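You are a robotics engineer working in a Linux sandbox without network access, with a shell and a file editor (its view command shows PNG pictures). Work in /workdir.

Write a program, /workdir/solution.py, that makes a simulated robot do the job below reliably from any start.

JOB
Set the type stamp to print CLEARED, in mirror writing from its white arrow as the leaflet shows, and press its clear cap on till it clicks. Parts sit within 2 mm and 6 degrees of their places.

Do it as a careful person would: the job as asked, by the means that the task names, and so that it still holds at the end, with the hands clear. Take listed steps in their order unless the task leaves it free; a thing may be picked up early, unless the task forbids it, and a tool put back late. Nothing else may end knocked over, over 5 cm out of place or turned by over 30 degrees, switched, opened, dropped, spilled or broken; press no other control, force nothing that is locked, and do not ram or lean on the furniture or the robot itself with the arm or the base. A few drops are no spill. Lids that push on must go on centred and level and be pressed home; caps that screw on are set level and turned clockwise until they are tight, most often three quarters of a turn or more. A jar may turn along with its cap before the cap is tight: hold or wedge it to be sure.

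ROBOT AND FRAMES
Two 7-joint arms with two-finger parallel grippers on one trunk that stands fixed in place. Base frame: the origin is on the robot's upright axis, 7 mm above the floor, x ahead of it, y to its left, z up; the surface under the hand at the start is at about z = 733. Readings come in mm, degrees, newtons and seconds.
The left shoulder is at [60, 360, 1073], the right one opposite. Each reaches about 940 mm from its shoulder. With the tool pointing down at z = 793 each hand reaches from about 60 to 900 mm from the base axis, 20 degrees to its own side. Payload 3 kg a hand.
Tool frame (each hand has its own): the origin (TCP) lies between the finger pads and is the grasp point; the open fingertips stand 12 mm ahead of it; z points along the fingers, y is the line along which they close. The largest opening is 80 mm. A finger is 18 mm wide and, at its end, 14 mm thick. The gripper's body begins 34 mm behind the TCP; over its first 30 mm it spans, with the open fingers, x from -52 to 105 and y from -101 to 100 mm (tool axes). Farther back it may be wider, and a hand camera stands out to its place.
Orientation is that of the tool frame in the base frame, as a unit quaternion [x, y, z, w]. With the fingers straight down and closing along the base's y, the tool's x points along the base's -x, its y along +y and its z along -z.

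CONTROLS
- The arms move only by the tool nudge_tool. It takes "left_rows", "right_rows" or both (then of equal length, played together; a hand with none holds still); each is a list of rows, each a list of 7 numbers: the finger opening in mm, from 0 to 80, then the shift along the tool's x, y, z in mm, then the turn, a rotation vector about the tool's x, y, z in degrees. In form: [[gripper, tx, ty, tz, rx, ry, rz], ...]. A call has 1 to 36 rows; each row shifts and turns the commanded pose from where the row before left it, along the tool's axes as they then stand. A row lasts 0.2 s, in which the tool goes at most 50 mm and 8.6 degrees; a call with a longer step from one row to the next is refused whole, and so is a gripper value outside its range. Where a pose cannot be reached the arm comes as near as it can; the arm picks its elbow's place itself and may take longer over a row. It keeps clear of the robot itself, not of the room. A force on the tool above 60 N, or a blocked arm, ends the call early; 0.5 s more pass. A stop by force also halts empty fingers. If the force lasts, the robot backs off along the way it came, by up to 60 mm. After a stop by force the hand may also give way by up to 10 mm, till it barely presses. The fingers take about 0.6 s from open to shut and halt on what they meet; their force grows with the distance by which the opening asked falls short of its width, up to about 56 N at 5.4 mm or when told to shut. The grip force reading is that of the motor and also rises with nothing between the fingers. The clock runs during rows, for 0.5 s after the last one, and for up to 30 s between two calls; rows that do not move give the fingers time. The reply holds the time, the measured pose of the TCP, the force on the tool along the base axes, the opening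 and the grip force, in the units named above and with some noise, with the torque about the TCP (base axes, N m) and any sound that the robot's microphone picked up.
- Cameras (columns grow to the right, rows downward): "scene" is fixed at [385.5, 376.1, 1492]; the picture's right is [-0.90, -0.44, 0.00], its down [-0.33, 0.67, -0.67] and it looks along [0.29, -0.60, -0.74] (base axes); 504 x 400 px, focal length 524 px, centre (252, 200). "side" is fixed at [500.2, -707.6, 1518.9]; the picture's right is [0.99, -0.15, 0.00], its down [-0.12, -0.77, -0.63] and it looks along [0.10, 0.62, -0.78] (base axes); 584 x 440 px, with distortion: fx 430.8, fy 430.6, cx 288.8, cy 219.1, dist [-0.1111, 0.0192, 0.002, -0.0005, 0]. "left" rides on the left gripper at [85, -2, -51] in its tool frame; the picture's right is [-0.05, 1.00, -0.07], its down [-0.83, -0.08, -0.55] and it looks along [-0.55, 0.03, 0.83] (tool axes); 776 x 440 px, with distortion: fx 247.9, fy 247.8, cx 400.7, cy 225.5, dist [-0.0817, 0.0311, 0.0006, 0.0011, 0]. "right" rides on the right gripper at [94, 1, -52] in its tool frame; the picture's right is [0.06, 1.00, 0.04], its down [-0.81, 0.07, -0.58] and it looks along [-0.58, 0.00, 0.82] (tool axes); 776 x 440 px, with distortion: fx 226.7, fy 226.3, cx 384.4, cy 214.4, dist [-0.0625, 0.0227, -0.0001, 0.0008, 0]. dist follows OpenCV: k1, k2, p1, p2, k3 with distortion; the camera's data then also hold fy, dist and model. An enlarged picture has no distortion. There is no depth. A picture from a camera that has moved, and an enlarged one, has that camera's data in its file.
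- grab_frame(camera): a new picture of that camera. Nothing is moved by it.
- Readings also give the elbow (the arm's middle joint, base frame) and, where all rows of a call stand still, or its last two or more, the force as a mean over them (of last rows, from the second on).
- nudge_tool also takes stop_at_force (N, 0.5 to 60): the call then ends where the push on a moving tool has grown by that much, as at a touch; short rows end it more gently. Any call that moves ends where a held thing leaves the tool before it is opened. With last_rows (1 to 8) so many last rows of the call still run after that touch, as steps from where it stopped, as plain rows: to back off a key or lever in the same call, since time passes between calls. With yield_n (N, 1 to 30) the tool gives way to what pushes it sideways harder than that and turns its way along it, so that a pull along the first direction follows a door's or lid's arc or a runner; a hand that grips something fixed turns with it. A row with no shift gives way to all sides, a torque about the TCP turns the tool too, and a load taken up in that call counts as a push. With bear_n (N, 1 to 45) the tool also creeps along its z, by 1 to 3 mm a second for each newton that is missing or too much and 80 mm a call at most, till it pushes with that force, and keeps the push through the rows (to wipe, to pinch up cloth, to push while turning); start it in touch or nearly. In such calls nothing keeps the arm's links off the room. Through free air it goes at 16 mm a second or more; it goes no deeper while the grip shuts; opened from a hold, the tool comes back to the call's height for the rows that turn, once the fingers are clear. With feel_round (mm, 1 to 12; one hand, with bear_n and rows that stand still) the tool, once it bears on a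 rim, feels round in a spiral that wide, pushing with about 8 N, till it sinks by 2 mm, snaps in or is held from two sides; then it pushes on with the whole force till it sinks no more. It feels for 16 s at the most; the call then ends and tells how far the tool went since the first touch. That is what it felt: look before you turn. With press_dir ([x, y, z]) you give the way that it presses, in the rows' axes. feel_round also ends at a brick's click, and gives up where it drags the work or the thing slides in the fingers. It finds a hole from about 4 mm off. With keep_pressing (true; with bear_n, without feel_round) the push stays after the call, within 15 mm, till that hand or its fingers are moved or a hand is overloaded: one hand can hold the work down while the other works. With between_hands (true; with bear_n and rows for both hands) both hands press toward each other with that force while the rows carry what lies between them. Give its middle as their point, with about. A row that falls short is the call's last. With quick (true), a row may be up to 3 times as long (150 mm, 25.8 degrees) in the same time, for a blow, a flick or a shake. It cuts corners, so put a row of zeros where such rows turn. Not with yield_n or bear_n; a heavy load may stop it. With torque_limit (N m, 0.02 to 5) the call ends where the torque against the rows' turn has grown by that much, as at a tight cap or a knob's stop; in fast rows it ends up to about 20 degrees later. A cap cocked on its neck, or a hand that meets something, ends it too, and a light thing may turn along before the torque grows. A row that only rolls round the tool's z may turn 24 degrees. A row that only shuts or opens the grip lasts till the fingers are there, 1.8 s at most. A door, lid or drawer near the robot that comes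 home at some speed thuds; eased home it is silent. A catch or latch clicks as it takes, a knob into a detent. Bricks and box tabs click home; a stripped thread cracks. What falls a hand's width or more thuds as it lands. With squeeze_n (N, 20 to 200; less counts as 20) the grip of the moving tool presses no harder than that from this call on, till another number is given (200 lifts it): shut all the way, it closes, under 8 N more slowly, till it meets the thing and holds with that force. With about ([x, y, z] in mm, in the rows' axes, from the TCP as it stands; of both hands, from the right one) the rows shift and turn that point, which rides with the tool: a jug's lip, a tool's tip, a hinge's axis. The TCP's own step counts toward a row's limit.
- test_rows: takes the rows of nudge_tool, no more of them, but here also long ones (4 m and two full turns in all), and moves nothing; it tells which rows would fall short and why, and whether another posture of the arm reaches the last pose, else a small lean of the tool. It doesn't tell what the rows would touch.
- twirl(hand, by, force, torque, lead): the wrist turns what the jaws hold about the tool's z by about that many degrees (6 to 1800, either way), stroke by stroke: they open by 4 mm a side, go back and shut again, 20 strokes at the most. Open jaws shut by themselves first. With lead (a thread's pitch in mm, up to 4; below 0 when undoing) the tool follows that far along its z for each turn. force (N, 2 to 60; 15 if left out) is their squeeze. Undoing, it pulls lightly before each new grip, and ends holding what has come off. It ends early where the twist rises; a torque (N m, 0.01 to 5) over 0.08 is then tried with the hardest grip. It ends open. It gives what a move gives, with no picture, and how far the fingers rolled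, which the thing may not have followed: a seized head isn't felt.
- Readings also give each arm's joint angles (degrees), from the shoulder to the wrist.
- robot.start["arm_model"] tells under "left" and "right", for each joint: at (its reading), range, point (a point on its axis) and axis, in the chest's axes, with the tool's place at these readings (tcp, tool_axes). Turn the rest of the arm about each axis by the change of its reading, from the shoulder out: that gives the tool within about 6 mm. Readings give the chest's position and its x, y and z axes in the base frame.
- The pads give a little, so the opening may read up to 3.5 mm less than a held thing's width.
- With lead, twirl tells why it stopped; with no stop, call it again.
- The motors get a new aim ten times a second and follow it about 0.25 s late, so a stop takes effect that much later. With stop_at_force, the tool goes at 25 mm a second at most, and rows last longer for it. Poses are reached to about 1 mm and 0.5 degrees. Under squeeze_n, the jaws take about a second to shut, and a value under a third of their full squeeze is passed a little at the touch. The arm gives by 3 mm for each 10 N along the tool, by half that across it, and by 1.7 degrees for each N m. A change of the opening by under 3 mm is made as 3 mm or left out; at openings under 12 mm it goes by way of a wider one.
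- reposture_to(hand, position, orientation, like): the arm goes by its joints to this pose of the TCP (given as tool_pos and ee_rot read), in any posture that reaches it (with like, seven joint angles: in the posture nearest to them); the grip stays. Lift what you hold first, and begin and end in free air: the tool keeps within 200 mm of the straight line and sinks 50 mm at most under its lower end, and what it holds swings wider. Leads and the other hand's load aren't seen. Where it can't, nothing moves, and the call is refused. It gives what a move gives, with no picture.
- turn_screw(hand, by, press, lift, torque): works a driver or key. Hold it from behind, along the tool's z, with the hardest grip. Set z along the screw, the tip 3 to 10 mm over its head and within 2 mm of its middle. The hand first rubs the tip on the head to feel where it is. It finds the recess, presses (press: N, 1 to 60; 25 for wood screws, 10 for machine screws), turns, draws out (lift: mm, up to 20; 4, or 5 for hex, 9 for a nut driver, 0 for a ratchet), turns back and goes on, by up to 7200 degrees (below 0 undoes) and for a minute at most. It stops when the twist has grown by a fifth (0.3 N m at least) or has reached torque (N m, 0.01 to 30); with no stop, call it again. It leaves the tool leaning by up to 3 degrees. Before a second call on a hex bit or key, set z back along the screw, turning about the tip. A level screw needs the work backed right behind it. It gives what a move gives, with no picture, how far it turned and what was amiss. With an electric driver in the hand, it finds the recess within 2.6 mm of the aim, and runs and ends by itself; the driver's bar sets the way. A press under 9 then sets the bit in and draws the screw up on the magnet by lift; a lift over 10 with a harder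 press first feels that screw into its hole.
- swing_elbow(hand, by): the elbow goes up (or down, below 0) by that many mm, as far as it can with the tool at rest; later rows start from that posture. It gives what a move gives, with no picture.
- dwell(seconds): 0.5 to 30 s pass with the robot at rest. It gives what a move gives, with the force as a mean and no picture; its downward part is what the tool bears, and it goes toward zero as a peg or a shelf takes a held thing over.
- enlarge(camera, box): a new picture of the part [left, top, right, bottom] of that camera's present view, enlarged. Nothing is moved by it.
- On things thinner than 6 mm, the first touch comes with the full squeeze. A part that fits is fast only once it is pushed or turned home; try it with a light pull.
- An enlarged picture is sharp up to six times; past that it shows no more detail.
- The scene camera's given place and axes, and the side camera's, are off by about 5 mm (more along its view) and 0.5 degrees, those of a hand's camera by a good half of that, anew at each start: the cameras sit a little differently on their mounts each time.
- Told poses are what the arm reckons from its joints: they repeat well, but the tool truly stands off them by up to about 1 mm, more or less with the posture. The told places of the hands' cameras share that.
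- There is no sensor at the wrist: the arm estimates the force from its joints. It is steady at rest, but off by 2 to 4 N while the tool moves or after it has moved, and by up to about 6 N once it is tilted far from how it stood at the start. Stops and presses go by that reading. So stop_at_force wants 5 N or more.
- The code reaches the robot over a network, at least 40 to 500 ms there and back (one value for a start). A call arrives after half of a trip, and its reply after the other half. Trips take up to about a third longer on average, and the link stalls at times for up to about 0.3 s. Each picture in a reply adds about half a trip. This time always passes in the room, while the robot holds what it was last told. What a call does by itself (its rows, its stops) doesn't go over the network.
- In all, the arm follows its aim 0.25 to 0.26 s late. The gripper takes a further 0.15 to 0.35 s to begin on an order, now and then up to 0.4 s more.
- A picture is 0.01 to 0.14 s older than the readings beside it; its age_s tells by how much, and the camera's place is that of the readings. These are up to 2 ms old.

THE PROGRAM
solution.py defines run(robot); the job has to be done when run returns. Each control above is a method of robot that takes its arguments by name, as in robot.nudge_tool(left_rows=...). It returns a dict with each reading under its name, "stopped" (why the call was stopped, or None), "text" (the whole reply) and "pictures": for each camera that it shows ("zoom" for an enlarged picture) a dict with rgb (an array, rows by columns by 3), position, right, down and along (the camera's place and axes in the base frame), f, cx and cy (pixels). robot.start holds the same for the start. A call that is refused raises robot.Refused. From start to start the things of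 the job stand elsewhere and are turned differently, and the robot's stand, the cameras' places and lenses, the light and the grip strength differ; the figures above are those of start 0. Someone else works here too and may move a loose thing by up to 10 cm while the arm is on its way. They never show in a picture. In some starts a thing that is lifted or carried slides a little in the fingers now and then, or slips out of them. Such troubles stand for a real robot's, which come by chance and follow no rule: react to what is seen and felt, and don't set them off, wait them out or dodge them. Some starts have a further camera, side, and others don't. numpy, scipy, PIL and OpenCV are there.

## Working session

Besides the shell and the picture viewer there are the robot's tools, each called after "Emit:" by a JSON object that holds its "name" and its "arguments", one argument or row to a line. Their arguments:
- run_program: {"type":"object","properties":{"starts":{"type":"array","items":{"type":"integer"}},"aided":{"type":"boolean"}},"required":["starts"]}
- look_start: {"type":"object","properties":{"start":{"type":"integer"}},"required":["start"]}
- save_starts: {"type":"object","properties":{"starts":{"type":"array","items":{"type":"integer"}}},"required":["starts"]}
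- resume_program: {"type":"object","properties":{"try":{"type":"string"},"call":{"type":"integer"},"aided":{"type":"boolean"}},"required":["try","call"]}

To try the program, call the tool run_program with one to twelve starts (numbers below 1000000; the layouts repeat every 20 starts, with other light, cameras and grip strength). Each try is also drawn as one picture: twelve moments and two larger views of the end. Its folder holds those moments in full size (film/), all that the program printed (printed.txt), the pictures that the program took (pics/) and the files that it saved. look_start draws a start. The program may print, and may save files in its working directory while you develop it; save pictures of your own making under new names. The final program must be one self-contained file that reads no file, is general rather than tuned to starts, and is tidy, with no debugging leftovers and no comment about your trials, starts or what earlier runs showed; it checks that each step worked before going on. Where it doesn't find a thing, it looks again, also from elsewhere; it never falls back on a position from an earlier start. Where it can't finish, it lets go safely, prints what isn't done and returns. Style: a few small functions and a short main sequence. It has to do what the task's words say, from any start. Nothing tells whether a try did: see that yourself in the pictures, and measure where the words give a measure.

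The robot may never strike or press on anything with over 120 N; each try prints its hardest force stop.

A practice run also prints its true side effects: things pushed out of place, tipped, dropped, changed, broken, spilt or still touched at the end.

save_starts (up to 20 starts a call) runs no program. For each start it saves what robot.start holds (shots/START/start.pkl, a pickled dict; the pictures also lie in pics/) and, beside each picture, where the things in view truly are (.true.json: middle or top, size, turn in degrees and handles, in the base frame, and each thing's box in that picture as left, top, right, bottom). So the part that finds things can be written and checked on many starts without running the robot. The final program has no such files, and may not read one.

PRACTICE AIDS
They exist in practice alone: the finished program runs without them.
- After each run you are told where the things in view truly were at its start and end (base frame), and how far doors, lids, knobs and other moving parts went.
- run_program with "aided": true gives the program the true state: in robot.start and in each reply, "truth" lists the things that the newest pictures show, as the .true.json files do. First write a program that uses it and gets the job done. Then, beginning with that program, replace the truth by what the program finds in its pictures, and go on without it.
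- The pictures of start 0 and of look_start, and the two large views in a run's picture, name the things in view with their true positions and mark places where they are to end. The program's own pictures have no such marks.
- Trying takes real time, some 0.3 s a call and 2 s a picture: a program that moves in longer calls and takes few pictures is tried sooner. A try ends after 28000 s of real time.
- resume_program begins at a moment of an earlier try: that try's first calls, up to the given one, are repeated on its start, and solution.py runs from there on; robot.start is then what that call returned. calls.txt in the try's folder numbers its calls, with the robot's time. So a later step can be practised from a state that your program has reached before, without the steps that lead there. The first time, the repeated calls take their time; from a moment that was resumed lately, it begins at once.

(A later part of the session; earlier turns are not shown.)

View /workdir/pics/m.png

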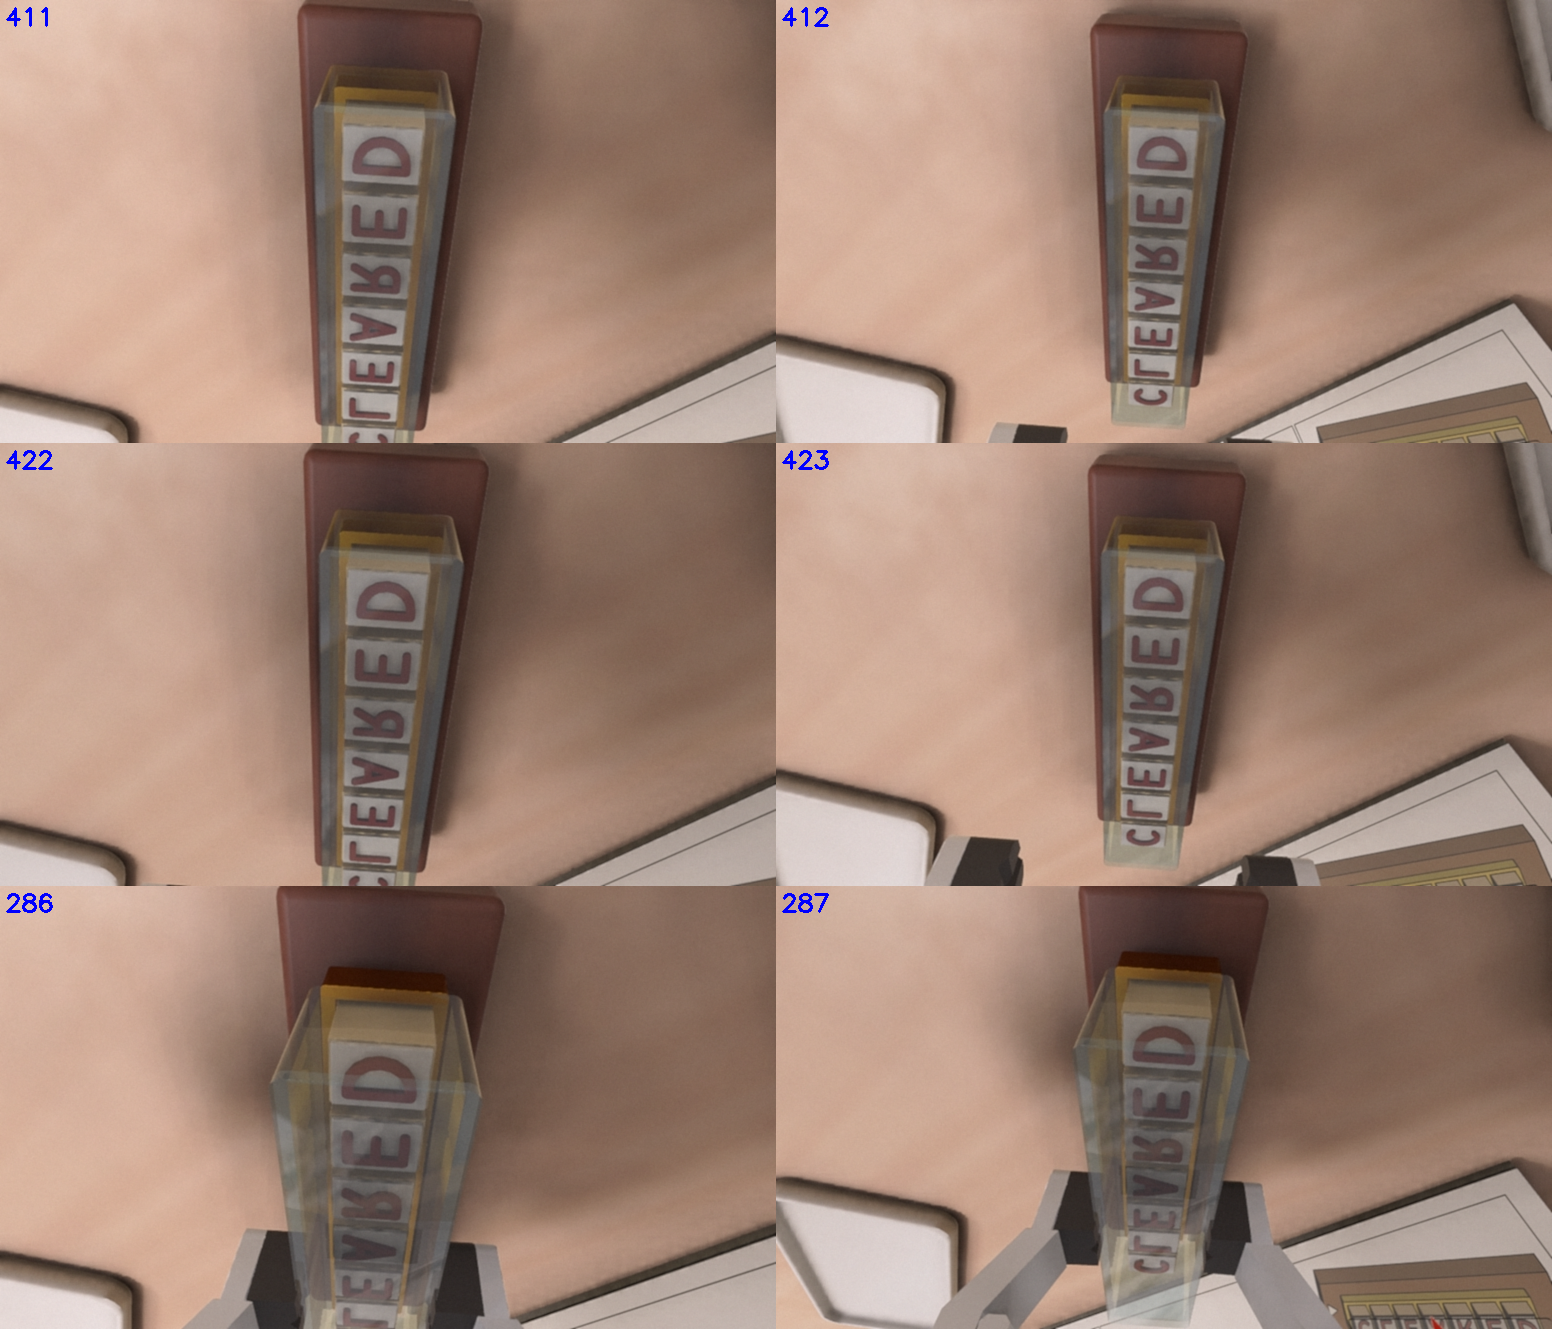

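```bash
cd /workdir && cat build.sh && wc -l src/*.py && cat src/a_core.py src/b_fit.py
```

```text
#!/bin/bash
# build.sh [final]
cd /workdir
if [ "$1" = final ]; then cat src/*.py | grep -v '#DEV' > solution.py; else cat src/*.py dev.py > solution.py; fi
python3 -m py_compile solution.py && wc -l solution.py
  220 src/a_core.py
   94 src/b_fit.py
   95 src/c_holder.py
  118 src/d_letters.py
   48 src/e_cap.py
  171 src/f_bench.py
   69 src/g_plan.py
  232 src/h_moves.py
 1047 total
"""Sets the type stamp to CLEARED and presses its cap on.

Poses are 4 x 4 matrices in the base frame; lengths are in mm and angles in degrees.
A part's frame sits in the middle of its top face. Part sizes are nominal: they are
multiplied by the kit's scale, which is measured on the holder.
"""
from contextlib import suppress
from dataclasses import dataclass
from functools import cache
from itertools import product

import cv2
import numpy as np
from scipy import ndimage
from scipy.optimize import least_squares
from scipy.spatial.transform import Rotation

WORD = "CLEARED"
REACH = 778.0
UP = np.array([0.0, 0.0, 1.0])


class Setback(Exception):
    """A step did not work out; the scene has to be looked at afresh."""


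@dataclass(eq=False)
class Part:
    name: str
    pose: np.ndarray
    size: np.ndarray


# ---------------------------------------------------------------- geometry

def shift(x=0.0, y=0.0, z=0.0):
    pose = np.eye(4)
    pose[:3, 3] = x, y, z
    return pose


def turn(x=0.0, y=0.0, z=0.0):
    pose = np.eye(4)
    pose[:3, :3] = cv2.Rodrigues(np.radians([x, y, z], dtype=float))[0]
    return pose


DOWN = turn(x=180)
inv, norm = np.linalg.inv, np.linalg.norm


def nudged(pose, step):
    return pose @ shift(*step[:3]) @ turn(*step[3:6])


def place(pose):
    return pose[:3, 3]


def apply(pose, points):
    return np.asarray(points, float) @ pose[:3, :3].T + place(pose)


def distance(pose, other):
    return norm(place(pose)[:2] - place(other)[:2])


def rotvec(pose):
    return Rotation.from_matrix(pose[:3, :3]).as_rotvec(degrees=True)


def bearing(vector):
    return np.degrees(np.arctan2(vector[1], vector[0]))


def wrap(angle):
    return (angle + 180) % 360 - 180


def yaw_of(pose):
    """The turn about the vertical that is left when a pose's lean is taken out."""
    return bearing([pose[0, 0] + pose[1, 1], pose[1, 0] - pose[0, 1]])


def level(point, yaw):
    return shift(*point) @ turn(z=yaw)


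def grid(length, width, step):
    x, y = (np.arange(-(n // 2), n // 2 + 1) * step for n in (int(length / step), int(width / step)))
    return np.stack([*np.meshgrid(x, y), np.zeros((len(y), len(x)))], -1)


# ---------------------------------------------------------------- cameras and arms

class View:
    """An undistorted picture, with its camera corrected by a calibration."""

    def __init__(self, picture, tool, correction):
        self.rgb = picture["rgb"].astype(np.float32)
        self.f, self.centre = picture["f"], np.array([picture["cx"], picture["cy"]]) - 0.5
        self.told = np.eye(4)
        self.told[:3] = np.transpose([picture[k] for k in ("right", "down", "along", "position")])
        self.tool = tool
        self.correct(correction)

    def correct(self, correction):
        self.camera = nudged(self.told, correction)
        self.eye, self.inverse = place(self.camera), inv(self.camera)

    def project(self, points):
        local = apply(self.inverse, points)
        return self.centre + self.f * local[..., :2] / np.maximum(local[..., 2:], 1.0)

    def hit(self, pixel, height):
        ray = self.camera[:3, :3] @ np.append((pixel - self.centre) / self.f, 1)
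        return self.eye + ray * (height - self.eye[2]) / min(ray[2], -1e-3)

    def shows(self, points):
        pixels = self.project(points)
        return ((pixels > 0) & (pixels < self.rgb.shape[1::-1])).all()

    def sample(self, image, points, outside=0.0):
        return read_pixels(image, self.project(points), outside)


def read_pixels(image, pixels, outside=0.0):
    flat = pixels.reshape(-1, pixels.shape[-2], 2).astype(np.float32)
    values = cv2.remap(image, flat, None, cv2.INTER_LINEAR, borderValue=(outside,) * 3)
    return values.reshape(pixels.shape[:-1] + image.shape[2:])


def blur(image, sigma):
    return cv2.GaussianBlur(np.float32(image), (0, 0), sigma)


class Arm:
    def __init__(self, robot, name):
        self.robot, self.name, self.reading = robot, name, robot.start
        self.side = 1 if name == "left" else -1
        self.shoulder = np.array(robot.start["arm_model"][name]["point"][0][:2])
        self.aim, self.jaws = self.tool, 80.0
        self.correction = np.zeros(6)
        self.lens = View(robot.start["pictures"][name], self.tool, self.correction)

    @property
    def tool(self):
        pose = shift(*self.reading[self.name + "_tool_pos"])
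        pose[:3, :3] = Rotation.from_quat(self.reading[self.name + "_ee_rot"]).as_matrix()
        return pose

    @property
    def opening(self):
        return self.reading[self.name + "_opening"]

    def wrist(self, pose):
        """About the last joint's angle at a pose, and the yaw unwound to go with it."""
        straight = 180 + bearing(place(pose)[:2] - self.shoulder)
        angle = wrap(self.side * (yaw_of(pose @ DOWN) - straight) + 45) - 45
        return angle, straight + self.side * angle

    def play(self, poses, **options):
        """Leads the tool through poses, one row each; tells whether it was stopped."""
        for first in range(0, len(poses), 36):
            rows = []
            for pose in poses[first:first + 36]:
                step = inv(self.aim) @ pose
                rows.append([float(v) for v in (self.jaws, *place(step), *rotvec(step))])
                self.aim = pose
            self.reading = self.robot.nudge_tool(**{self.name + "_rows": rows}, **options)
            lag = inv(self.tool) @ self.aim
            if self.reading["stopped"] or norm(place(lag)) > 1.5 or norm(rotvec(lag)) > 1:
                self.aim = self.tool
            if self.reading["stopped"]:
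                return True
        return False

    def path(self, start, goal, stride):
        """Poses on a straight line, turning the way round that the wrist allows."""
        yaws = [self.wrist(pose)[1] for pose in (start, goal)]
        ends = np.array([[*place(pose), yaw, *rotvec(turn(z=-yaw) @ pose @ DOWN)]
                         for pose, yaw in zip((start, goal), yaws)])
        way = ends[1] - ends[0]
        count = int(max(norm(way[:3]) / stride, (abs(way[3]) + norm(way[4:])) / 8.4)) + 1
        return [level(q[:3], q[3]) @ turn(*q[4:]) @ DOWN for q in np.linspace(*ends, count + 1)[1:]]

    def go(self, *goals, stride=35.0, **options):
        poses = [self.aim]
        for goal in goals:
            poses += self.path(poses[-1], goal, stride)
        return self.play(poses[1:] + poses[-1:], **options)

    def allowing_for_lag(self, goal):
        """A goal moved by as much as the tool now stands off its aim."""
        return goal @ inv(self.tool) @ self.aim

    def set_jaws(self, opening, **options):
        self.jaws = opening
        self.play([self.aim], **options)

    def park(self):
        rest = level([380, 430 * self.side, 1020], 180) @ DOWN
        if norm(place(rest) - place(self.aim)) > 20:
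            self.go(shift(z=max(0, 900 - self.aim[2, 3])) @ self.aim, rest, stride=45)

    def look(self, points, most=6.0):
        """A picture from the hand's camera, enlarged on the given points."""
        pixels = self.lens.project(apply(self.lens.tool @ inv(self.tool), points)).reshape(-1, 2)
        full = np.array(self.lens.rgb.shape[1::-1], float)
        low, high = np.clip(pixels.min(0), 0, full), np.clip(pixels.max(0), 0, full)
        size = full * max(1 / most, *((high - low) / full))
        corner = np.clip((low + high - size) / 2, 0, full - size)
        reply = self.robot.enlarge(camera=self.name, box=[float(v) for v in (*corner, *(corner + size))])
        return View(reply["pictures"]["zoom"], self.tool, self.correction)


def around(pose, length, width, depth=0.0):
    """The corners of a box that hangs from a pose."""
    return apply(pose, [[x * length / 2, y * width / 2, -z * depth]
                        for x in (-1, 1) for y in (-1, 1) for z in (0, 1)])


# ---------------------------------------------------------------- fitting shapes to pictures

def outline(corners, longest=8.0):
    """Short edges along a polygon's sides, keeping off its corners."""
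    edges = []
    for a, b in zip(corners, np.roll(corners, -1, 0)):
        length = norm(b - a)
        stops = a + np.outer(np.linspace(1.2, length - 1.2, int(length / longest) + 2), (b - a) / length)
        edges += zip(stops, stops[1:])
    return np.array(edges)


def rectangle(length, width, x=0.0, z=0.0):
    return np.array([[x + i * length / 2, j * width / 2, z] for i, j in ((-1, -1), (1, -1), (1, 1), (-1, 1))])


def unhidden(edges, eye, boxes):
    """Which edges can be seen past the boxes, each given as its top's pose and its size."""
    seen = np.ones(len(edges), bool)
    for top, size in boxes:
        inverse = inv(top @ shift(z=-size[2] / 2))
        start = apply(inverse, eye)
        ray = apply(inverse, edges) - start + 1e-9
        cuts = np.array([(sign * np.array(size) / 2 - start) / ray for sign in (-1, 1)])
        seen &= (cuts.min(0).max(-1) > np.minimum(cuts.max(0).min(-1), 1)).all(1)
    return seen


def seek_edges(view, image, edges, reach):
    """Seeks edges within `reach` mm of where they are expected.

    A one-channel image has to rise to an edge's right; in colour, any change counts.
    Gives a function for how far edges lie from what was found, and how many are in view.
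    """
    ends = view.project(edges)
    zoom = view.f / norm(edges.mean(1) - view.eye, axis=1)
    along = ends[:, 1] - ends[:, 0]
    across = along[:, ::-1] * [-1, 1] / (norm(along, axis=1)[:, None] + 1e-9)
    span = max(2.0, reach * np.median(zoom))
    steps = np.arange(-int(2 * span) - 3, int(2 * span) + 4) / 2
    spine = ends[:, :1] + np.linspace(0, 1, 15)[:, None] * along[:, None]
    strips = spine[:, :, None] + steps[:, None] * across[:, None, None]
    in_view = ((strips > 0) & (strips < np.array(image.shape[1::-1]) - 1)).all((1, 2, 3))
    slope = 2 * ndimage.gaussian_filter1d(read_pixels(image, strips).mean(1), 1.6, axis=1, order=1)
    slope = norm(slope, axis=-1) if image.ndim == 3 else slope
    peaks = slope * (slope >= ndimage.maximum_filter1d(slope, 3, axis=1))
    best = (peaks * np.exp(-0.7 * (steps / span) ** 2))[:, 3:-3].argmax(1) + 3
    before, peak, after = (slope[np.arange(len(best)), best + k] for k in (-1, 0, 1))
    offset = steps[best] + np.clip((before - after) / (before - 2 * peak + after - 1e-9), -1, 1) / 4
    spots = ends.mean(1) + across * offset[:, None]
    found = in_view & (peak > 0.8) & (peak >= np.maximum(before, after))

    def misses(moved):
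        return (((view.project(moved).mean(1) - spots) * across).sum(1) / zoom)[found]
    return misses, in_view.sum()


def fit(expect, slack, reaches, start=None):
    """Finds the numbers, each about `slack` from zero, at which the expected edges match.

    expect(numbers) lists (view, image, edges). Also gives the share of edges that match.
    """
    slack = np.array(slack, float)
    free = slack > 0
    numbers = np.zeros(len(slack)) if start is None else np.array(start, float)

    def misfit(scaled):
        numbers[free] = scaled * slack[free]
        return np.concatenate([misses(edges) for (misses, _), (_, _, edges) in zip(sought, expect(numbers))])

    def cost(scaled):
        miss = misfit(scaled) / tolerance
        return np.append(miss / (1 + miss ** 2) ** 0.375, scaled)

    for reach in reaches:
        sought = [seek_edges(*entry, reach) for entry in expect(numbers)]
        tolerance = max(0.12, reach / 5)
        left = misfit(least_squares(cost, numbers[free] / slack[free], method="lm", ftol=1e-4).x)
    return numbers, (abs(left) < 0.35).sum() / max(8, sum(count for _, count in sought))


def align(pose, sights, slack, reaches=(2.0, 1.0, 0.5)):
    """Refines a pose from (view, image, edges in the part's frame); gives it and the matching share."""
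    sights = [sight for sight in sights if len(sight[2])]
    if not sights:
        return pose, 0.0

    def expect(step):
        moved = nudged(pose, step)
        return [(view, image, apply(moved, edges)) for view, image, edges in sights]
    step, share = fit(expect, slack, reaches)
    return nudged(pose, step), share
```

```bash
cd /workdir && cat src/c_holder.py src/d_letters.py src/e_cap.py
```

```text
# ---------------------------------------------------------------- the holder and the cameras' errors

HOLDER = np.array([152.0, 44.0, 29.0])
PAD = (9.0, 9.3, 9.8)
FRAME, SOCKET, PITCH, DEPTH, ARROW = (122.0, 24.05), (14.45, 18.4), 17.0, 9.0, 70.5


def golden(view):
    return view.rgb @ np.float32([0.3, 0.7, -0.7])


def ladder(filled=0):
    """The edges of the brass frame's top: its outside and its empty sockets."""
    sockets = [outline(rectangle(*SOCKET, (3 - k) * PITCH)) for k in range(filled, 7)]
    return np.concatenate([outline(rectangle(*FRAME)[::-1])] + sockets)


def spot_ladder(view, centre, span, yaws=range(0, 180, 3), scales=np.arange(0.88, 1.16, 0.04)):
    """The likeliest places of the empty frame round a point, as (score, pose, scale)."""
    def detail(image):
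        return blur(image, 0.8) - blur(image, 4)

    x, y = np.moveaxis(grid(144, 34, 1.0)[..., :2], -1, 0)
    patterns = [detail((abs(x) < FRAME[0] * k / 2) & (abs(y) < FRAME[1] * k / 2)
                       & ((np.cos(2 * np.pi * x / k / PITCH) < -0.85) | (abs(y) > SOCKET[1] * k / 2)))
                for k in scales]
    hits, image = [], golden(view)
    for yaw in yaws:
        points = apply(level(centre, yaw), grid(span + 144, span + 34, 1.0))
        plan = detail(view.sample(image, points))
        energy = np.sqrt(x.size * (cv2.blur(plan ** 2, x.shape[::-1]) + 9))[17:-17, 72:-72]
        for scale, pattern in zip(scales, patterns):
            scores = cv2.matchTemplate(plan, pattern / norm(pattern), cv2.TM_CCORR) / energy
            row, column = np.unravel_index(scores.argmax(), scores.shape)
            hits.append((scores.max(), level(points[row + 17, column + 72], yaw), scale))
    return sorted(hits, key=lambda hit: -hit[0])


def toward_arrow(views, pose, scale):
    """The holder's pose with its x axis pointing to the end that bears the white arrow."""
    def whiteness(end):
        patch = apply(end @ shift(ARROW * scale, 0, -DEPTH * scale), grid(2, 2, 1.0))
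        return max(view.sample(view.rgb[..., 2], patch).mean() for view in views)
    return max(pose, pose @ turn(z=180), key=whiteness)


def pad_edges(opening):
    """Where the dark pads end, on the side of the fingers that faces the camera."""
    outer = opening / 2 + PAD[1]
    sides = [[[PAD[0], outer, z - 4], [PAD[0], outer, z]] for z in (0, 4, 8)]
    tips = [[[PAD[0], outer - y, PAD[2]], [PAD[0], outer - y - 2, PAD[2]]] for y in (1, 3, 5)]
    edges = np.array(sides + tips)
    return np.concatenate([edges, edges[:, ::-1] * [1, -1, 1]])


def sight_ladder(view, guess, scale):
    """The pose at which the empty frame fits one close picture, and the share of edges that match."""
    tries = []
    for _, pose, size in spot_ladder(view, place(guess), 60, yaw_of(guess) + np.arange(-3, 4, 1.5),
                                     scale * np.arange(0.86, 1.15, 0.02))[:4]:
        pose[:3, 3] = view.eye + (place(pose) - view.eye) * scale / size
        tries.append(align(pose, [(view, golden(view), ladder() * scale)], [5, 5, 5, 0.5, 0.5, 3]))
    return max(tries, key=lambda found: found[1])


def calibrate(fingers, opening, views, guess, scale):
    """Solves for the camera's correction, the holder's pose and the kit's scale together."""
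    def expect_pads(correction):
        for view in (fingers, *views):
            view.correct(correction)
        return [(fingers, lightness, pads)]

    def misses(numbers):
        expect_pads(numbers[:6])
        edges = apply(level(numbers[6:9], numbers[9]), frame * numbers[10])
        return [miss(edges) for miss in sought] + [2 * pad_misses(pads), numbers[3:6]]

    frame, pads = ladder(), apply(fingers.tool, pad_edges(opening))
    lightness = 60 * np.log(fingers.rgb[..., 1] + 10)
    correction, share = fit(expect_pads, [5, 5, 8, 0.3, 0.3, 0.3], (13, 6, 3, 1.5, 0.5))
    pad_misses, _ = seek_edges(*expect_pads(correction)[0], 0.5)
    sighted = [(view, *sight_ladder(view, guess, scale)) for view in views]
    sought = [seek_edges(view, golden(view), apply(pose, frame * scale), 0.5)[0]
              for view, pose, matching in sighted if matching > 0.7]
    while share > 0.8 and len(sought) >= 3:
        numbers = [*correction, *place(guess), yaw_of(guess), scale]
        for loss in ("linear", "soft_l1"):
            numbers = least_squares(lambda n: np.concatenate(misses(n)), numbers, loss=loss, f_scale=0.3).x
        *errors, pad_error, _ = [np.percentile(abs(miss), 80) for miss in misses(numbers)]
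        if max(errors) < 0.8 and pad_error < 1.2:
            return numbers[:6], toward_arrow(views, level(numbers[6:9], numbers[9]), numbers[10]), numbers[10]
        del sought[np.argmax(errors)]
    raise Setback("the pictures of the fingers and the holder do not agree")


# ---------------------------------------------------------------- the letter blocks

BLOCK = np.array([14.0, 18.0, 24.0])
RELIEF, WOOD_TOP, STROKE = 1.2, 2.4, 0.93


def arc(x, y, rx, ry, first=90, last=270):
    angles = np.radians(np.linspace(first, last, 16))
    return list(zip(x + rx * np.cos(angles), y + ry * np.sin(angles)))


MIRRORED = {
    "C": [arc(-0.64, 0, 4.09, 5.5, -133, 133)],
    "L": [[(3.2, 5.5), (3.2, -5.5), (-3.2, -5.5)]],
    "E": [[(-3.1, 5.5), (3.1, 5.5), (3.1, -5.5), (-3.1, -5.5)], [(3.1, 0), (-2.05, 0)]],
    "A": [[(-3.9, -5.5), (0, 5.5), (3.9, -5.5)], [(-2.6, -2), (2.6, -2)]],
    "R": [[(3.2, -5.5), (3.2, 5.5), *arc(0, 2.63, 3.0, 2.87), (3.2, -0.25)], [(0.2, -0.25), (-3.2, -5.5)]],
    "D": [[(3.35, -5.5), (3.35, 5.5), *arc(2.3, 0, 5.7, 5.5), (3.35, -5.5)]],
    "P": [[(3.2, -5.5), (3.2, 5.5), *arc(0, 2.45, 3.2, 3.05), (3.2, -0.6)]],
    "B": [[(3.2, 0.35), *arc(0, -2.58, 3.2, 2.92), (3.2, -5.5), (3.2, 5.5), *arc(0.2, 2.93, 2.8, 2.57)]],
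}


@cache
def glyph(letter):
    """A letter's face drawn at 20 pixels a mm, its centroid, and edges with the ink on their right."""
    ink = np.zeros((481, 481), np.uint8)
    strokes = [np.int32(np.round(np.array(stroke) * 20 + 240)) for stroke in MIRRORED[letter]]
    cv2.polylines(ink, strokes, False, 1, round(40 * STROKE))
    rims = [(rim[::24, 0] - 240) / 20 for rim in cv2.findContours(ink, cv2.RETR_LIST, cv2.CHAIN_APPROX_NONE)[0]]
    edges = np.concatenate([np.stack([rim[:-1], rim[1:]], 1) for rim in rims])
    centroid = (np.argwhere(ink).mean(0)[::-1] - 240) / 20
    straight = norm(edges[:, 1] - edges[:, 0], axis=1) > 1.1
    return blur(ink, 8), np.append(centroid, 0), np.pad(edges[straight], ((0, 0), (0, 0), (0, 1)))


@cache
def templates():
    """Every letter at every turn, round its centroid."""
    names = [(letter, yaw) for letter in MIRRORED for yaw in range(0, 360, 4)]
    faces = [read_pixels(glyph(letter)[0], apply(level(glyph(letter)[1], -yaw), PATCH)[..., :2] * 20 + 240)
             for letter, yaw in names]
    return names, np.array([standardised(face) for face in faces])


PATCH = grid(20, 20, 0.5)


def standardised(values):
    values = values.ravel() - values.mean()
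    return values / (norm(values) + 1e-9)


def redness(view):
    return 100 * np.log((view.rgb[..., 0] + 6) / (view.rgb[..., 1] + 6))


def red_blobs(view):
    """Patches of red ink, cut out at several strengths, as their middle and their pixels' label."""
    red = blur(redness(view), 0.7)
    for strength in (14, 22, 32, 44, 58, 75):
        count, labels, stats, middles = cv2.connectedComponentsWithStats(np.uint8(red > strength))
        for k in range(1, count):
            if stats[k, cv2.CC_STAT_AREA] > 30:
                yield middles[k], stats[k, 2:4].max(), labels, k


def read_face(view, ink, plane, scale):
    """Reads ink whose centroid lies at a plane's origin; gives (score, letter, the block's pose)."""
    names, faces = templates()
    patch = apply(plane, PATCH * scale)
    inked = view.sample(ink, patch)
    scores = faces @ standardised(blur(inked, 0.7))
    letter, yaw = names[scores.argmax()]
    blue, beside = view.sample(view.rgb, patch)[..., 2], (inked < 0.1) * blur(inked, 2)
    on_plate = (blue * beside).sum() * inked.sum() > 1.3 * (blue * inked).sum() * beside.sum()
    return scores.max() * on_plate, letter, plane @ turn(z=yaw) @ shift(*(UP * RELIEF / 2 - glyph(letter)[1]) * scale)


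def read_letters(views, height, scale):
    """The upright blocks in some pictures, taken to have their tops at a height."""
    readings, blocks = [], []
    for view in views:
        for middle, extent, labels, label in red_blobs(view):
            plane = shift(*view.hit(middle, height - RELIEF / 2))
            if 6 < extent * apply(view.inverse, place(plane))[2] / view.f < 26 and view.shows(around(plane, 17, 17)):
                readings.append(read_face(view, np.float32(labels == label), plane, scale))
    for score, letter, pose in sorted(readings, key=lambda reading: -reading[0]):
        if score > 0.85 and all(distance(pose, other.pose) > 11 for other in blocks):
            blocks.append(Part(letter, pose, BLOCK * scale))
    return blocks


def letter_edges(letter, eye):
    """The outline of a raised letter as it shows from a place in its own frame."""
    edges = glyph(letter)[2].copy()
    facing = np.cross(edges[:, 1] - edges[:, 0], eye - edges[:, 0])[:, 2] > 0
    edges[facing, :, 2] = -RELIEF
    return edges


def side_edges(size, top, eye):
    """The borders of those sides of a box that face the eye."""
    rim, edges = rectangle(*size[:2]), np.zeros((0, 2, 3))
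    for a, b in zip(rim, np.roll(rim, -1, 0)):
        if np.cross(b - a, eye - a)[2] < -0.2 * norm(b - a) * norm(eye - a):
            side = np.array([a - UP * top, b - UP * top, b - UP * size[2], a - UP * size[2]])
            edges = np.concatenate([edges, outline(side, 3.0)])
    return edges[edges[:, :, 2].max(1) < -top - 0.1]


def block_sights(view, letter, pose, scale, hiding=()):
    eye = apply(inv(pose), view.eye) / scale
    sights = (redness(view), letter_edges(letter, eye)), (view.rgb, side_edges(BLOCK, WOOD_TOP, eye))
    return [(view, image, scale * edges[unhidden(apply(pose, edges * scale), view.eye, hiding)])
            for image, edges in sights]


# ---------------------------------------------------------------- the leaflet and the cap

LEAFLET_WIDTH, LEAFLET_LEAN = 420, 0.5
CAP = np.array([126.4, 28.8, 28.4])


def spot_leaflet(view, near):
    """The middle of the leaflet's foot, a long pale edge beyond a point of the table; x points behind it."""
    paleness, hits = np.log((view.rgb[..., 2] + 6) / (view.rgb[..., 0] + 6)), []
    for yaw in np.arange(-35, 35, 0.7):
        points = apply(level(near, yaw) @ shift(130), grid(260, 1200, 2.0))
        plan = cv2.blur(view.sample(paleness, points, outside=9.0), (3, 5))
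        rising = (plan[:, 5:] - plan[:, :-5] > 0.03) & (plan[:, 5:] < 0.5)
        cover = cv2.blur(np.float32(rising), (3, LEAFLET_WIDTH // 2), borderType=cv2.BORDER_CONSTANT)
        scores = cover - 0.002 * np.arange(cover.shape[1])
        row, column = np.unravel_index(scores.argmax(), scores.shape)
        hits.append((scores.max(), cover[row, column], level(points[row, column + 2], yaw)))
    _, cover, foot = max(hits, key=lambda hit: hit[0])
    if cover < 0.7:
        raise Setback("the leaflet was not found")
    return foot


def tint(view):
    return -4 * redness(view)


def spot_cap(view, centre, span, scale, leaflet):
    """The likeliest place of the cap's smooth, tinted top round a point, as (score, pose)."""
    x, y = np.round(CAP[:2] * scale / 3).astype(int)
    hits, image = [], blur(tint(view), 0.7)
    for yaw in range(0, 180, 2):
        points = apply(level(centre, yaw), grid(span + 140, span + 40, 1.5))
        plan = blur(view.sample(image, points, outside=np.nan), 0.8)
        slopes = np.clip(np.nan_to_num(np.gradient(plan)) / 4, -1, 1)
        sides = [np.roll(cv2.dilate(cv2.blur(sign * slopes[axis], strip), np.ones((3, 3))), sign * offset, axis)
                 for axis, offset, strip in ((0, y, (2 * x, 1)), (1, x, (1, 2 * y))) for sign in (1, -1)]
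        rough = cv2.blur(abs(slopes).max(0), (2 * x - 8, 2 * y - 8))
        scores = ((np.min(sides, 0) + sides[0] + sides[1]) / 3 - rough / 2) * (apply(inv(leaflet), points)[..., 0] < -25)
        hits.append((scores.max(), level(points[np.unravel_index(scores.argmax(), scores.shape)], yaw)))
    return max(hits, key=lambda hit: hit[0])


def cap_sights(view, pose, scale, hiding=()):
    edges = outline(rectangle(*CAP[:2])[::-1], 6.0) * scale
    return [(view, tint(view), edges[unhidden(apply(pose, edges), view.eye, hiding)])]
```

```bash
cd /workdir && cat src/f_bench.py src/g_plan.py
```

```text
# ---------------------------------------------------------------- keeping track of the work

TRAY_FLOOR, CRUISE = 4.0, 88.0
HAND = np.array([[x, side * y, -34] for x, y in ((-52, 30), (-32, 102), (32, 102), (110, 20)) for side in (-1, 1)])


class Bench:
    """The arms and all that has been seen. Seats 0 to 6 are the sockets, seat 7 is the cap's."""

    def __init__(self, robot):
        self.arms = [Arm(robot, "right"), Arm(robot, "left")]
        self.arm = self.arms[1]
        self.holder = self.leaflet = self.load = self.grip = None
        self.scale, self.filled, self.loose, self.haunts = 1.0, 0, [], []

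    @property
    def table(self):
        return self.holder[2, 3] - HOLDER[2] * self.scale

    def seat(self, k):
        x, height = ((3 - k) * PITCH, BLOCK[2]) if k < len(WORD) else (0, CAP[2])
        return shift(x * self.scale, 0, (height - DEPTH) * self.scale)

    def beside_holder(self, behind, left):
        return level([*place(self.holder)[:2], self.table], yaw_of(self.leaflet)) @ shift(behind, left)

    def intrusion(self, tool):
        """How far the hand and its load reach into the room that the leaflet needs."""
        points = np.concatenate([HAND, around(self.grip, *self.load.size)]) if self.load else HAND
        x, y, z = apply(inv(self.leaflet) @ tool, points).T
        return max(0, np.minimum(x - LEAFLET_LEAN * z + 8, 3 * (LEAFLET_WIDTH / 2 + 35 - abs(y))).max())

    def allows(self, arm, tool):
        return (norm(place(tool)[:2] - arm.shoulder) < REACH and -200 < arm.wrist(tool)[0] < 110
                and not self.intrusion(tool))

    def use(self, arm):
        if arm is not self.arm:
            self.arm.park()
        self.arm = arm

    def travel(self, arm, goal):
        """Takes a hand to a pose in free air, over the parts and round the leaflet."""
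        self.use(arm)
        start = shift(z=max(0, self.table + CRUISE - arm.aim[2, 3])) @ arm.aim
        way = [shift(*-self.leaflet[:3, 0] * self.intrusion(pose)) @ pose
               for pose in arm.path(start, goal, 25 if self.load else 40)]
        if arm.go(*arm.path(arm.aim, start, 12 if self.load else 30), start, *way, stride=48):
            raise Setback("the hand was stopped on its way")

    def hover(self, target, height, yaw=180, ahead=60, tilt=0, arm=None):
        """Brings a camera over a pose, or as near as it can safely get; gives the arm."""
        def remoteness(arm):
            return norm(place(target)[:2] - arm.shoulder) - (arm is self.arm) * (np.inf if self.load else 100)
        arm = arm or (self.arm if self.load else min(self.arms, key=remoteness))
        tool = level([*place(target)[:2], self.table + height], yaw) @ shift(-ahead) @ DOWN @ turn(y=tilt)
        while (way := norm(place(tool)[:2] - arm.shoulder)) > 750 - 5 * max(tilt, 0) or self.intrusion(shift(15) @ tool):
            tool[:2, 3] += (arm.shoulder - tool[:2, 3]) * 5 / way
        self.travel(arm, tool)
        return arm

    def obstacles(self):
        """The hand and its load, as boxes that hide things from its camera."""
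        upright, half = self.arm.tool @ DOWN, self.arm.opening / 2
        boxes = [(upright @ shift(z=70), (70, 200, 40))]
        for side in (-1, 1):
            boxes += [(upright @ shift(0, side * (half + 7), 34), (19, 17, 46)),
                      (upright @ shift(0, side * (half + 20), 34), (22, 30, 28))]
        if self.load and self.load.name != "cap":
            boxes.append((self.arm.tool @ self.grip, self.load.size + 1))
        return boxes


def take_bearings(bench, arm):
    """Finds the holder and the leaflet, and calibrates one hand's camera on the holder."""
    bench.use(arm)
    arm.jaws = 80.0
    for x, y in ((600, 120), (620, 0), (520, 250), (480, 0)):
        arm.go(level([x, y * arm.side, 1060], 180) @ DOWN)
        overview = arm.look(around(shift(x + 100, 0, 750), 500, 800))
        score, guess, scale = spot_ladder(overview, [x + 60, 0, 768], 560)[0]
        if score > 0.55:
            break
    else:
        raise Setback("the holder was not found")
    if bench.holder is None or distance(bench.holder, guess) > 15:
        bench.holder, bench.scale = guess, scale
    bench.leaflet = spot_leaflet(overview, [*place(guess)[:2], bench.table])
    bench.hover(bench.beside_holder(-230, 0), CRUISE, ahead=0, arm=arm)
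    fingers, views = arm.look(around(arm.tool, 50, 150)), []
    for stance in ((140, 180, 60, 0), (110, 130, 20, 0), (130, 180, 90, 20), (110, 230, 20, 0), (120, 180, 20, -15)):
        views.append(bench.hover(bench.holder, *stance, arm=arm).look(around(bench.holder, 180, 70)))
    arm.correction, bench.holder, bench.scale = calibrate(fingers, arm.opening, views, bench.holder, bench.scale)
    overview.correct(arm.correction)
    bench.leaflet = spot_leaflet(overview, [*place(guess)[:2], bench.table])


def match_holder(bench, view, pose):
    """Fits the frame, and the letters already in it, to a picture."""
    scale, hiding = bench.scale, bench.obstacles()
    blocks = [(pose @ bench.seat(k), BLOCK * scale + 1) for k in range(bench.filled)]
    letters = [apply(bench.seat(k), block_sights(view, WORD[k], top, scale, hiding)[0][2][::3])
               for k, (top, _) in enumerate(blocks)]
    frame = ladder(bench.filled) * scale
    sights = [(view, golden(view), frame[unhidden(apply(pose, frame), view.eye, hiding + blocks)]),
              (view, redness(view), np.concatenate(letters + [frame[:0]]))]
    return align(pose, sights, [3, 3, 0, 0, 0, 2], (3, 1.5, 0.7))


def track_holder(bench):
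    """Measures the holder from where the hand is; tells whether it is still about there."""
    pose, share = match_holder(bench, bench.arm.look(around(bench.holder, 140, 50)), bench.holder)
    log('   holder', '%.2f' % share, place(inv(bench.holder) @ pose), '%.2f' % yaw_of(inv(bench.holder) @ pose))  #DEV
    if share > 0.55:
        bench.holder = pose
    return share > 0.55


def find_holder(bench):
    """Looks for the holder afresh: by its letters, or while it is empty by its frame."""
    for yaw, height in ((180, 200), (140, 170), (220, 170), (180, 280)):
        view = bench.hover(bench.holder, height, yaw).look(around(bench.beside_holder(0, 0), 330, 330))
        if bench.filled:
            blocks = read_letters([view], (bench.holder @ bench.seat(0))[2, 3], bench.scale)
            guesses = [block.pose @ turn(z=yaw) @ inv(bench.seat(k)) for block in blocks
                       for k in range(bench.filled) if WORD[k] == block.name for yaw in (-3, 0, 3)]
        else:
            _, pose, _ = spot_ladder(view, place(bench.holder), 260, range(0, 180, 2), [bench.scale])[0]
            guesses = [toward_arrow([view], pose, bench.scale)]
        pose, share = max((match_holder(bench, view, pose) for pose in guesses + [bench.holder]), key=lambda m: m[1])
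        log('   refind', '%.2f' % share, place(pose), yaw_of(pose))  #DEV
        if share > 0.55:
            bench.holder = pose
            return
    raise Setback("the holder was not found")


def search(bench, name):
    """Looks for a loose part where parts were seen before, and then all round the holder."""
    side = -1 if name == "cap" else 1
    round_holder = [bench.beside_holder(behind, side * left) for behind in (0, -170) for left in (190, 0, 380, -190)]
    for spot in bench.haunts + round_holder:
        spot = level([*place(spot)[:2], bench.table + TRAY_FLOOR], 0)
        arm = bench.hover(spot, 190)
        found = find_cap(bench, arm, spot) if name == "cap" else find_blocks(bench, arm, spot)
        log('   search', name, place(spot), ''.join(part.name for part in found))  #DEV
        bench.loose = found + [part for part in bench.loose if distance(part.pose, spot) > 140
                               and all(distance(part.pose, other.pose) > 12 for other in found)]
        if any(part.name == name for part in found):
            return
    raise Setback("it was not found")


def find_blocks(bench, arm, spot):
    tops = spot @ shift(z=BLOCK[2] * bench.scale)
    views = [arm.look(around(tops @ shift(x, y), 175, 175)) for x, y in product((-70, 70), repeat=2)]
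    return [block for block in read_letters(views, tops[2, 3], bench.scale)
            if (inv(bench.leaflet) @ block.pose)[0, 3] < -10
            and (abs(place(inv(bench.holder) @ block.pose)[:2]) > HOLDER[:2] / 2 + 5).any()]


def find_cap(bench, arm, spot):
    top = spot @ shift(z=CAP[2] * bench.scale)
    score, pose = spot_cap(arm.look(around(top, 300, 360)), place(top), 300, bench.scale, bench.leaflet)
    views = [bench.hover(pose, 130, yaw, 40).look(around(pose, 180, 90)) for yaw in (145, 215) if score > 0.45]
    sights = [sight for view in views for sight in cap_sights(view, pose, bench.scale)]
    pose, share = align(pose, sights, [4, 4, 2, 0.5, 2, 3], (5, 3, 1.5, 0.7))
    log('   cap', '%.2f %.2f' % (score, share), place(pose), rotvec(pose))  #DEV
    return [Part("cap", pose, CAP * bench.scale)] if share > 0.6 else []


# ---------------------------------------------------------------- choosing grips

FINGER, GAP = (18, 14), 2.2


def grip_width(part, grip):
    return abs(grip[1, :3]) @ part.size


def finger_room(part, grip, others):
    """How far the open fingers stay from the other parts; a grip is a part's pose in the tool's frame."""
    middle = grip_width(part, grip) / 2 + GAP + FINGER[1] / 2
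    tips = np.concatenate([apply(part.pose @ inv(grip) @ shift(y=y), grid(*FINGER, 1.0)) for y in (-middle, middle)])
    gaps = [norm(np.maximum(abs(apply(inv(other.pose), tips)[..., :2]) - other.size[:2] / 2, 0), axis=-1).min()
            for other in others if distance(other.pose, part.pose) > 10]
    return min(gaps + [4.0])


def seating_grips(part):
    """Grips across the holder. The fingers keep a little to the side of the empty sockets."""
    spot = shift(z=-3) if part.name == "cap" else shift(-1.5, 0, 1)
    return [inv(spot @ turn(z=yaw) @ DOWN) for yaw in (180, 0)]


def carrying_grips(part):
    yaws, offsets, z = ((0, 180), (0, -12, 12, -25, 25), -3) if part.name == "cap" else ((0, 90, 180, 270), (0, -3, 3, -6, 6), 1)
    return [inv(turn(z=yaw) @ shift(x, 0, z) @ DOWN) for yaw, x in product(yaws, offsets)]


def ways_to_seat(bench, part, others):
    """The ways to take a part straight to the next seat, as (cost, arm, grip, seat), the best first."""
    ways = []
    for arm, grip, yaw in product(bench.arms, seating_grips(part), (0, 180) if part.name == "cap" else (0,)):
        seat = bench.seat(bench.filled) @ turn(z=yaw)
        tools = part.pose @ inv(grip), bench.holder @ seat @ inv(grip)
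        if all(bench.allows(arm, tool) for tool in tools) and (room := finger_room(part, grip, others)) > 1.5:
            stretch = max(norm(place(tool)[:2] - arm.shoulder) for tool in tools)
            ways.append((max(stretch - 740, 0) / 10 + grip[0, 0] + (arm is not bench.arm) - room, arm, grip, seat))
    return sorted(ways, key=lambda way: way[0])


def free_spots(bench):
    """Places in front of the kit where the table is seen to be bare."""
    front = bench.beside_holder(-170, 0)
    view = bench.hover(front, 200).look(around(front, 300, 460))
    spots = [bench.beside_holder(-ahead, left) for ahead in (170, 220) for left in (0, 70, -70, 140, -140)]

    def clutter(spot):
        plan = np.log(view.sample(view.rgb, apply(spot, grid(130, 130, 2.0))) + 10)
        return abs(blur(plan, 1) - blur(plan, 3)).max()
    log('   clutter', np.array([clutter(spot) for spot in spots]))  #DEV
    return sorted((spot for spot in spots if all(distance(spot, part.pose) > 70 for part in bench.loose)),
                  key=lambda spot: max(clutter(spot), 0.08))


def way_round(bench, part):
    """An arm, a grip and a place on the table from which the part can then go straight to its seat."""
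    holds = [(finger_room(part, grip, bench.loose) - abs(grip[0, 3]) / 4, arm, grip)
             for arm, grip in product(bench.arms, carrying_grips(part))
             if bench.allows(arm, part.pose @ inv(grip)) and finger_room(part, grip, bench.loose) > 0.3]
    for spot, (_, arm, grip) in product(free_spots(bench), sorted(holds, key=lambda hold: -hold[0])):
        for swing in sorted(range(-180, 180, 20), key=abs):
            rest = level(place(spot) + UP * part.size[2], yaw_of(part.pose) + swing)
            if bench.allows(arm, rest @ inv(grip)) and all(
                    ways_to_seat(bench, Part(part.name, rest @ turn(z=error), part.size), []) for error in (-15, 0, 15)):
                return arm, grip, rest
    raise Setback("neither hand can get at it")
```

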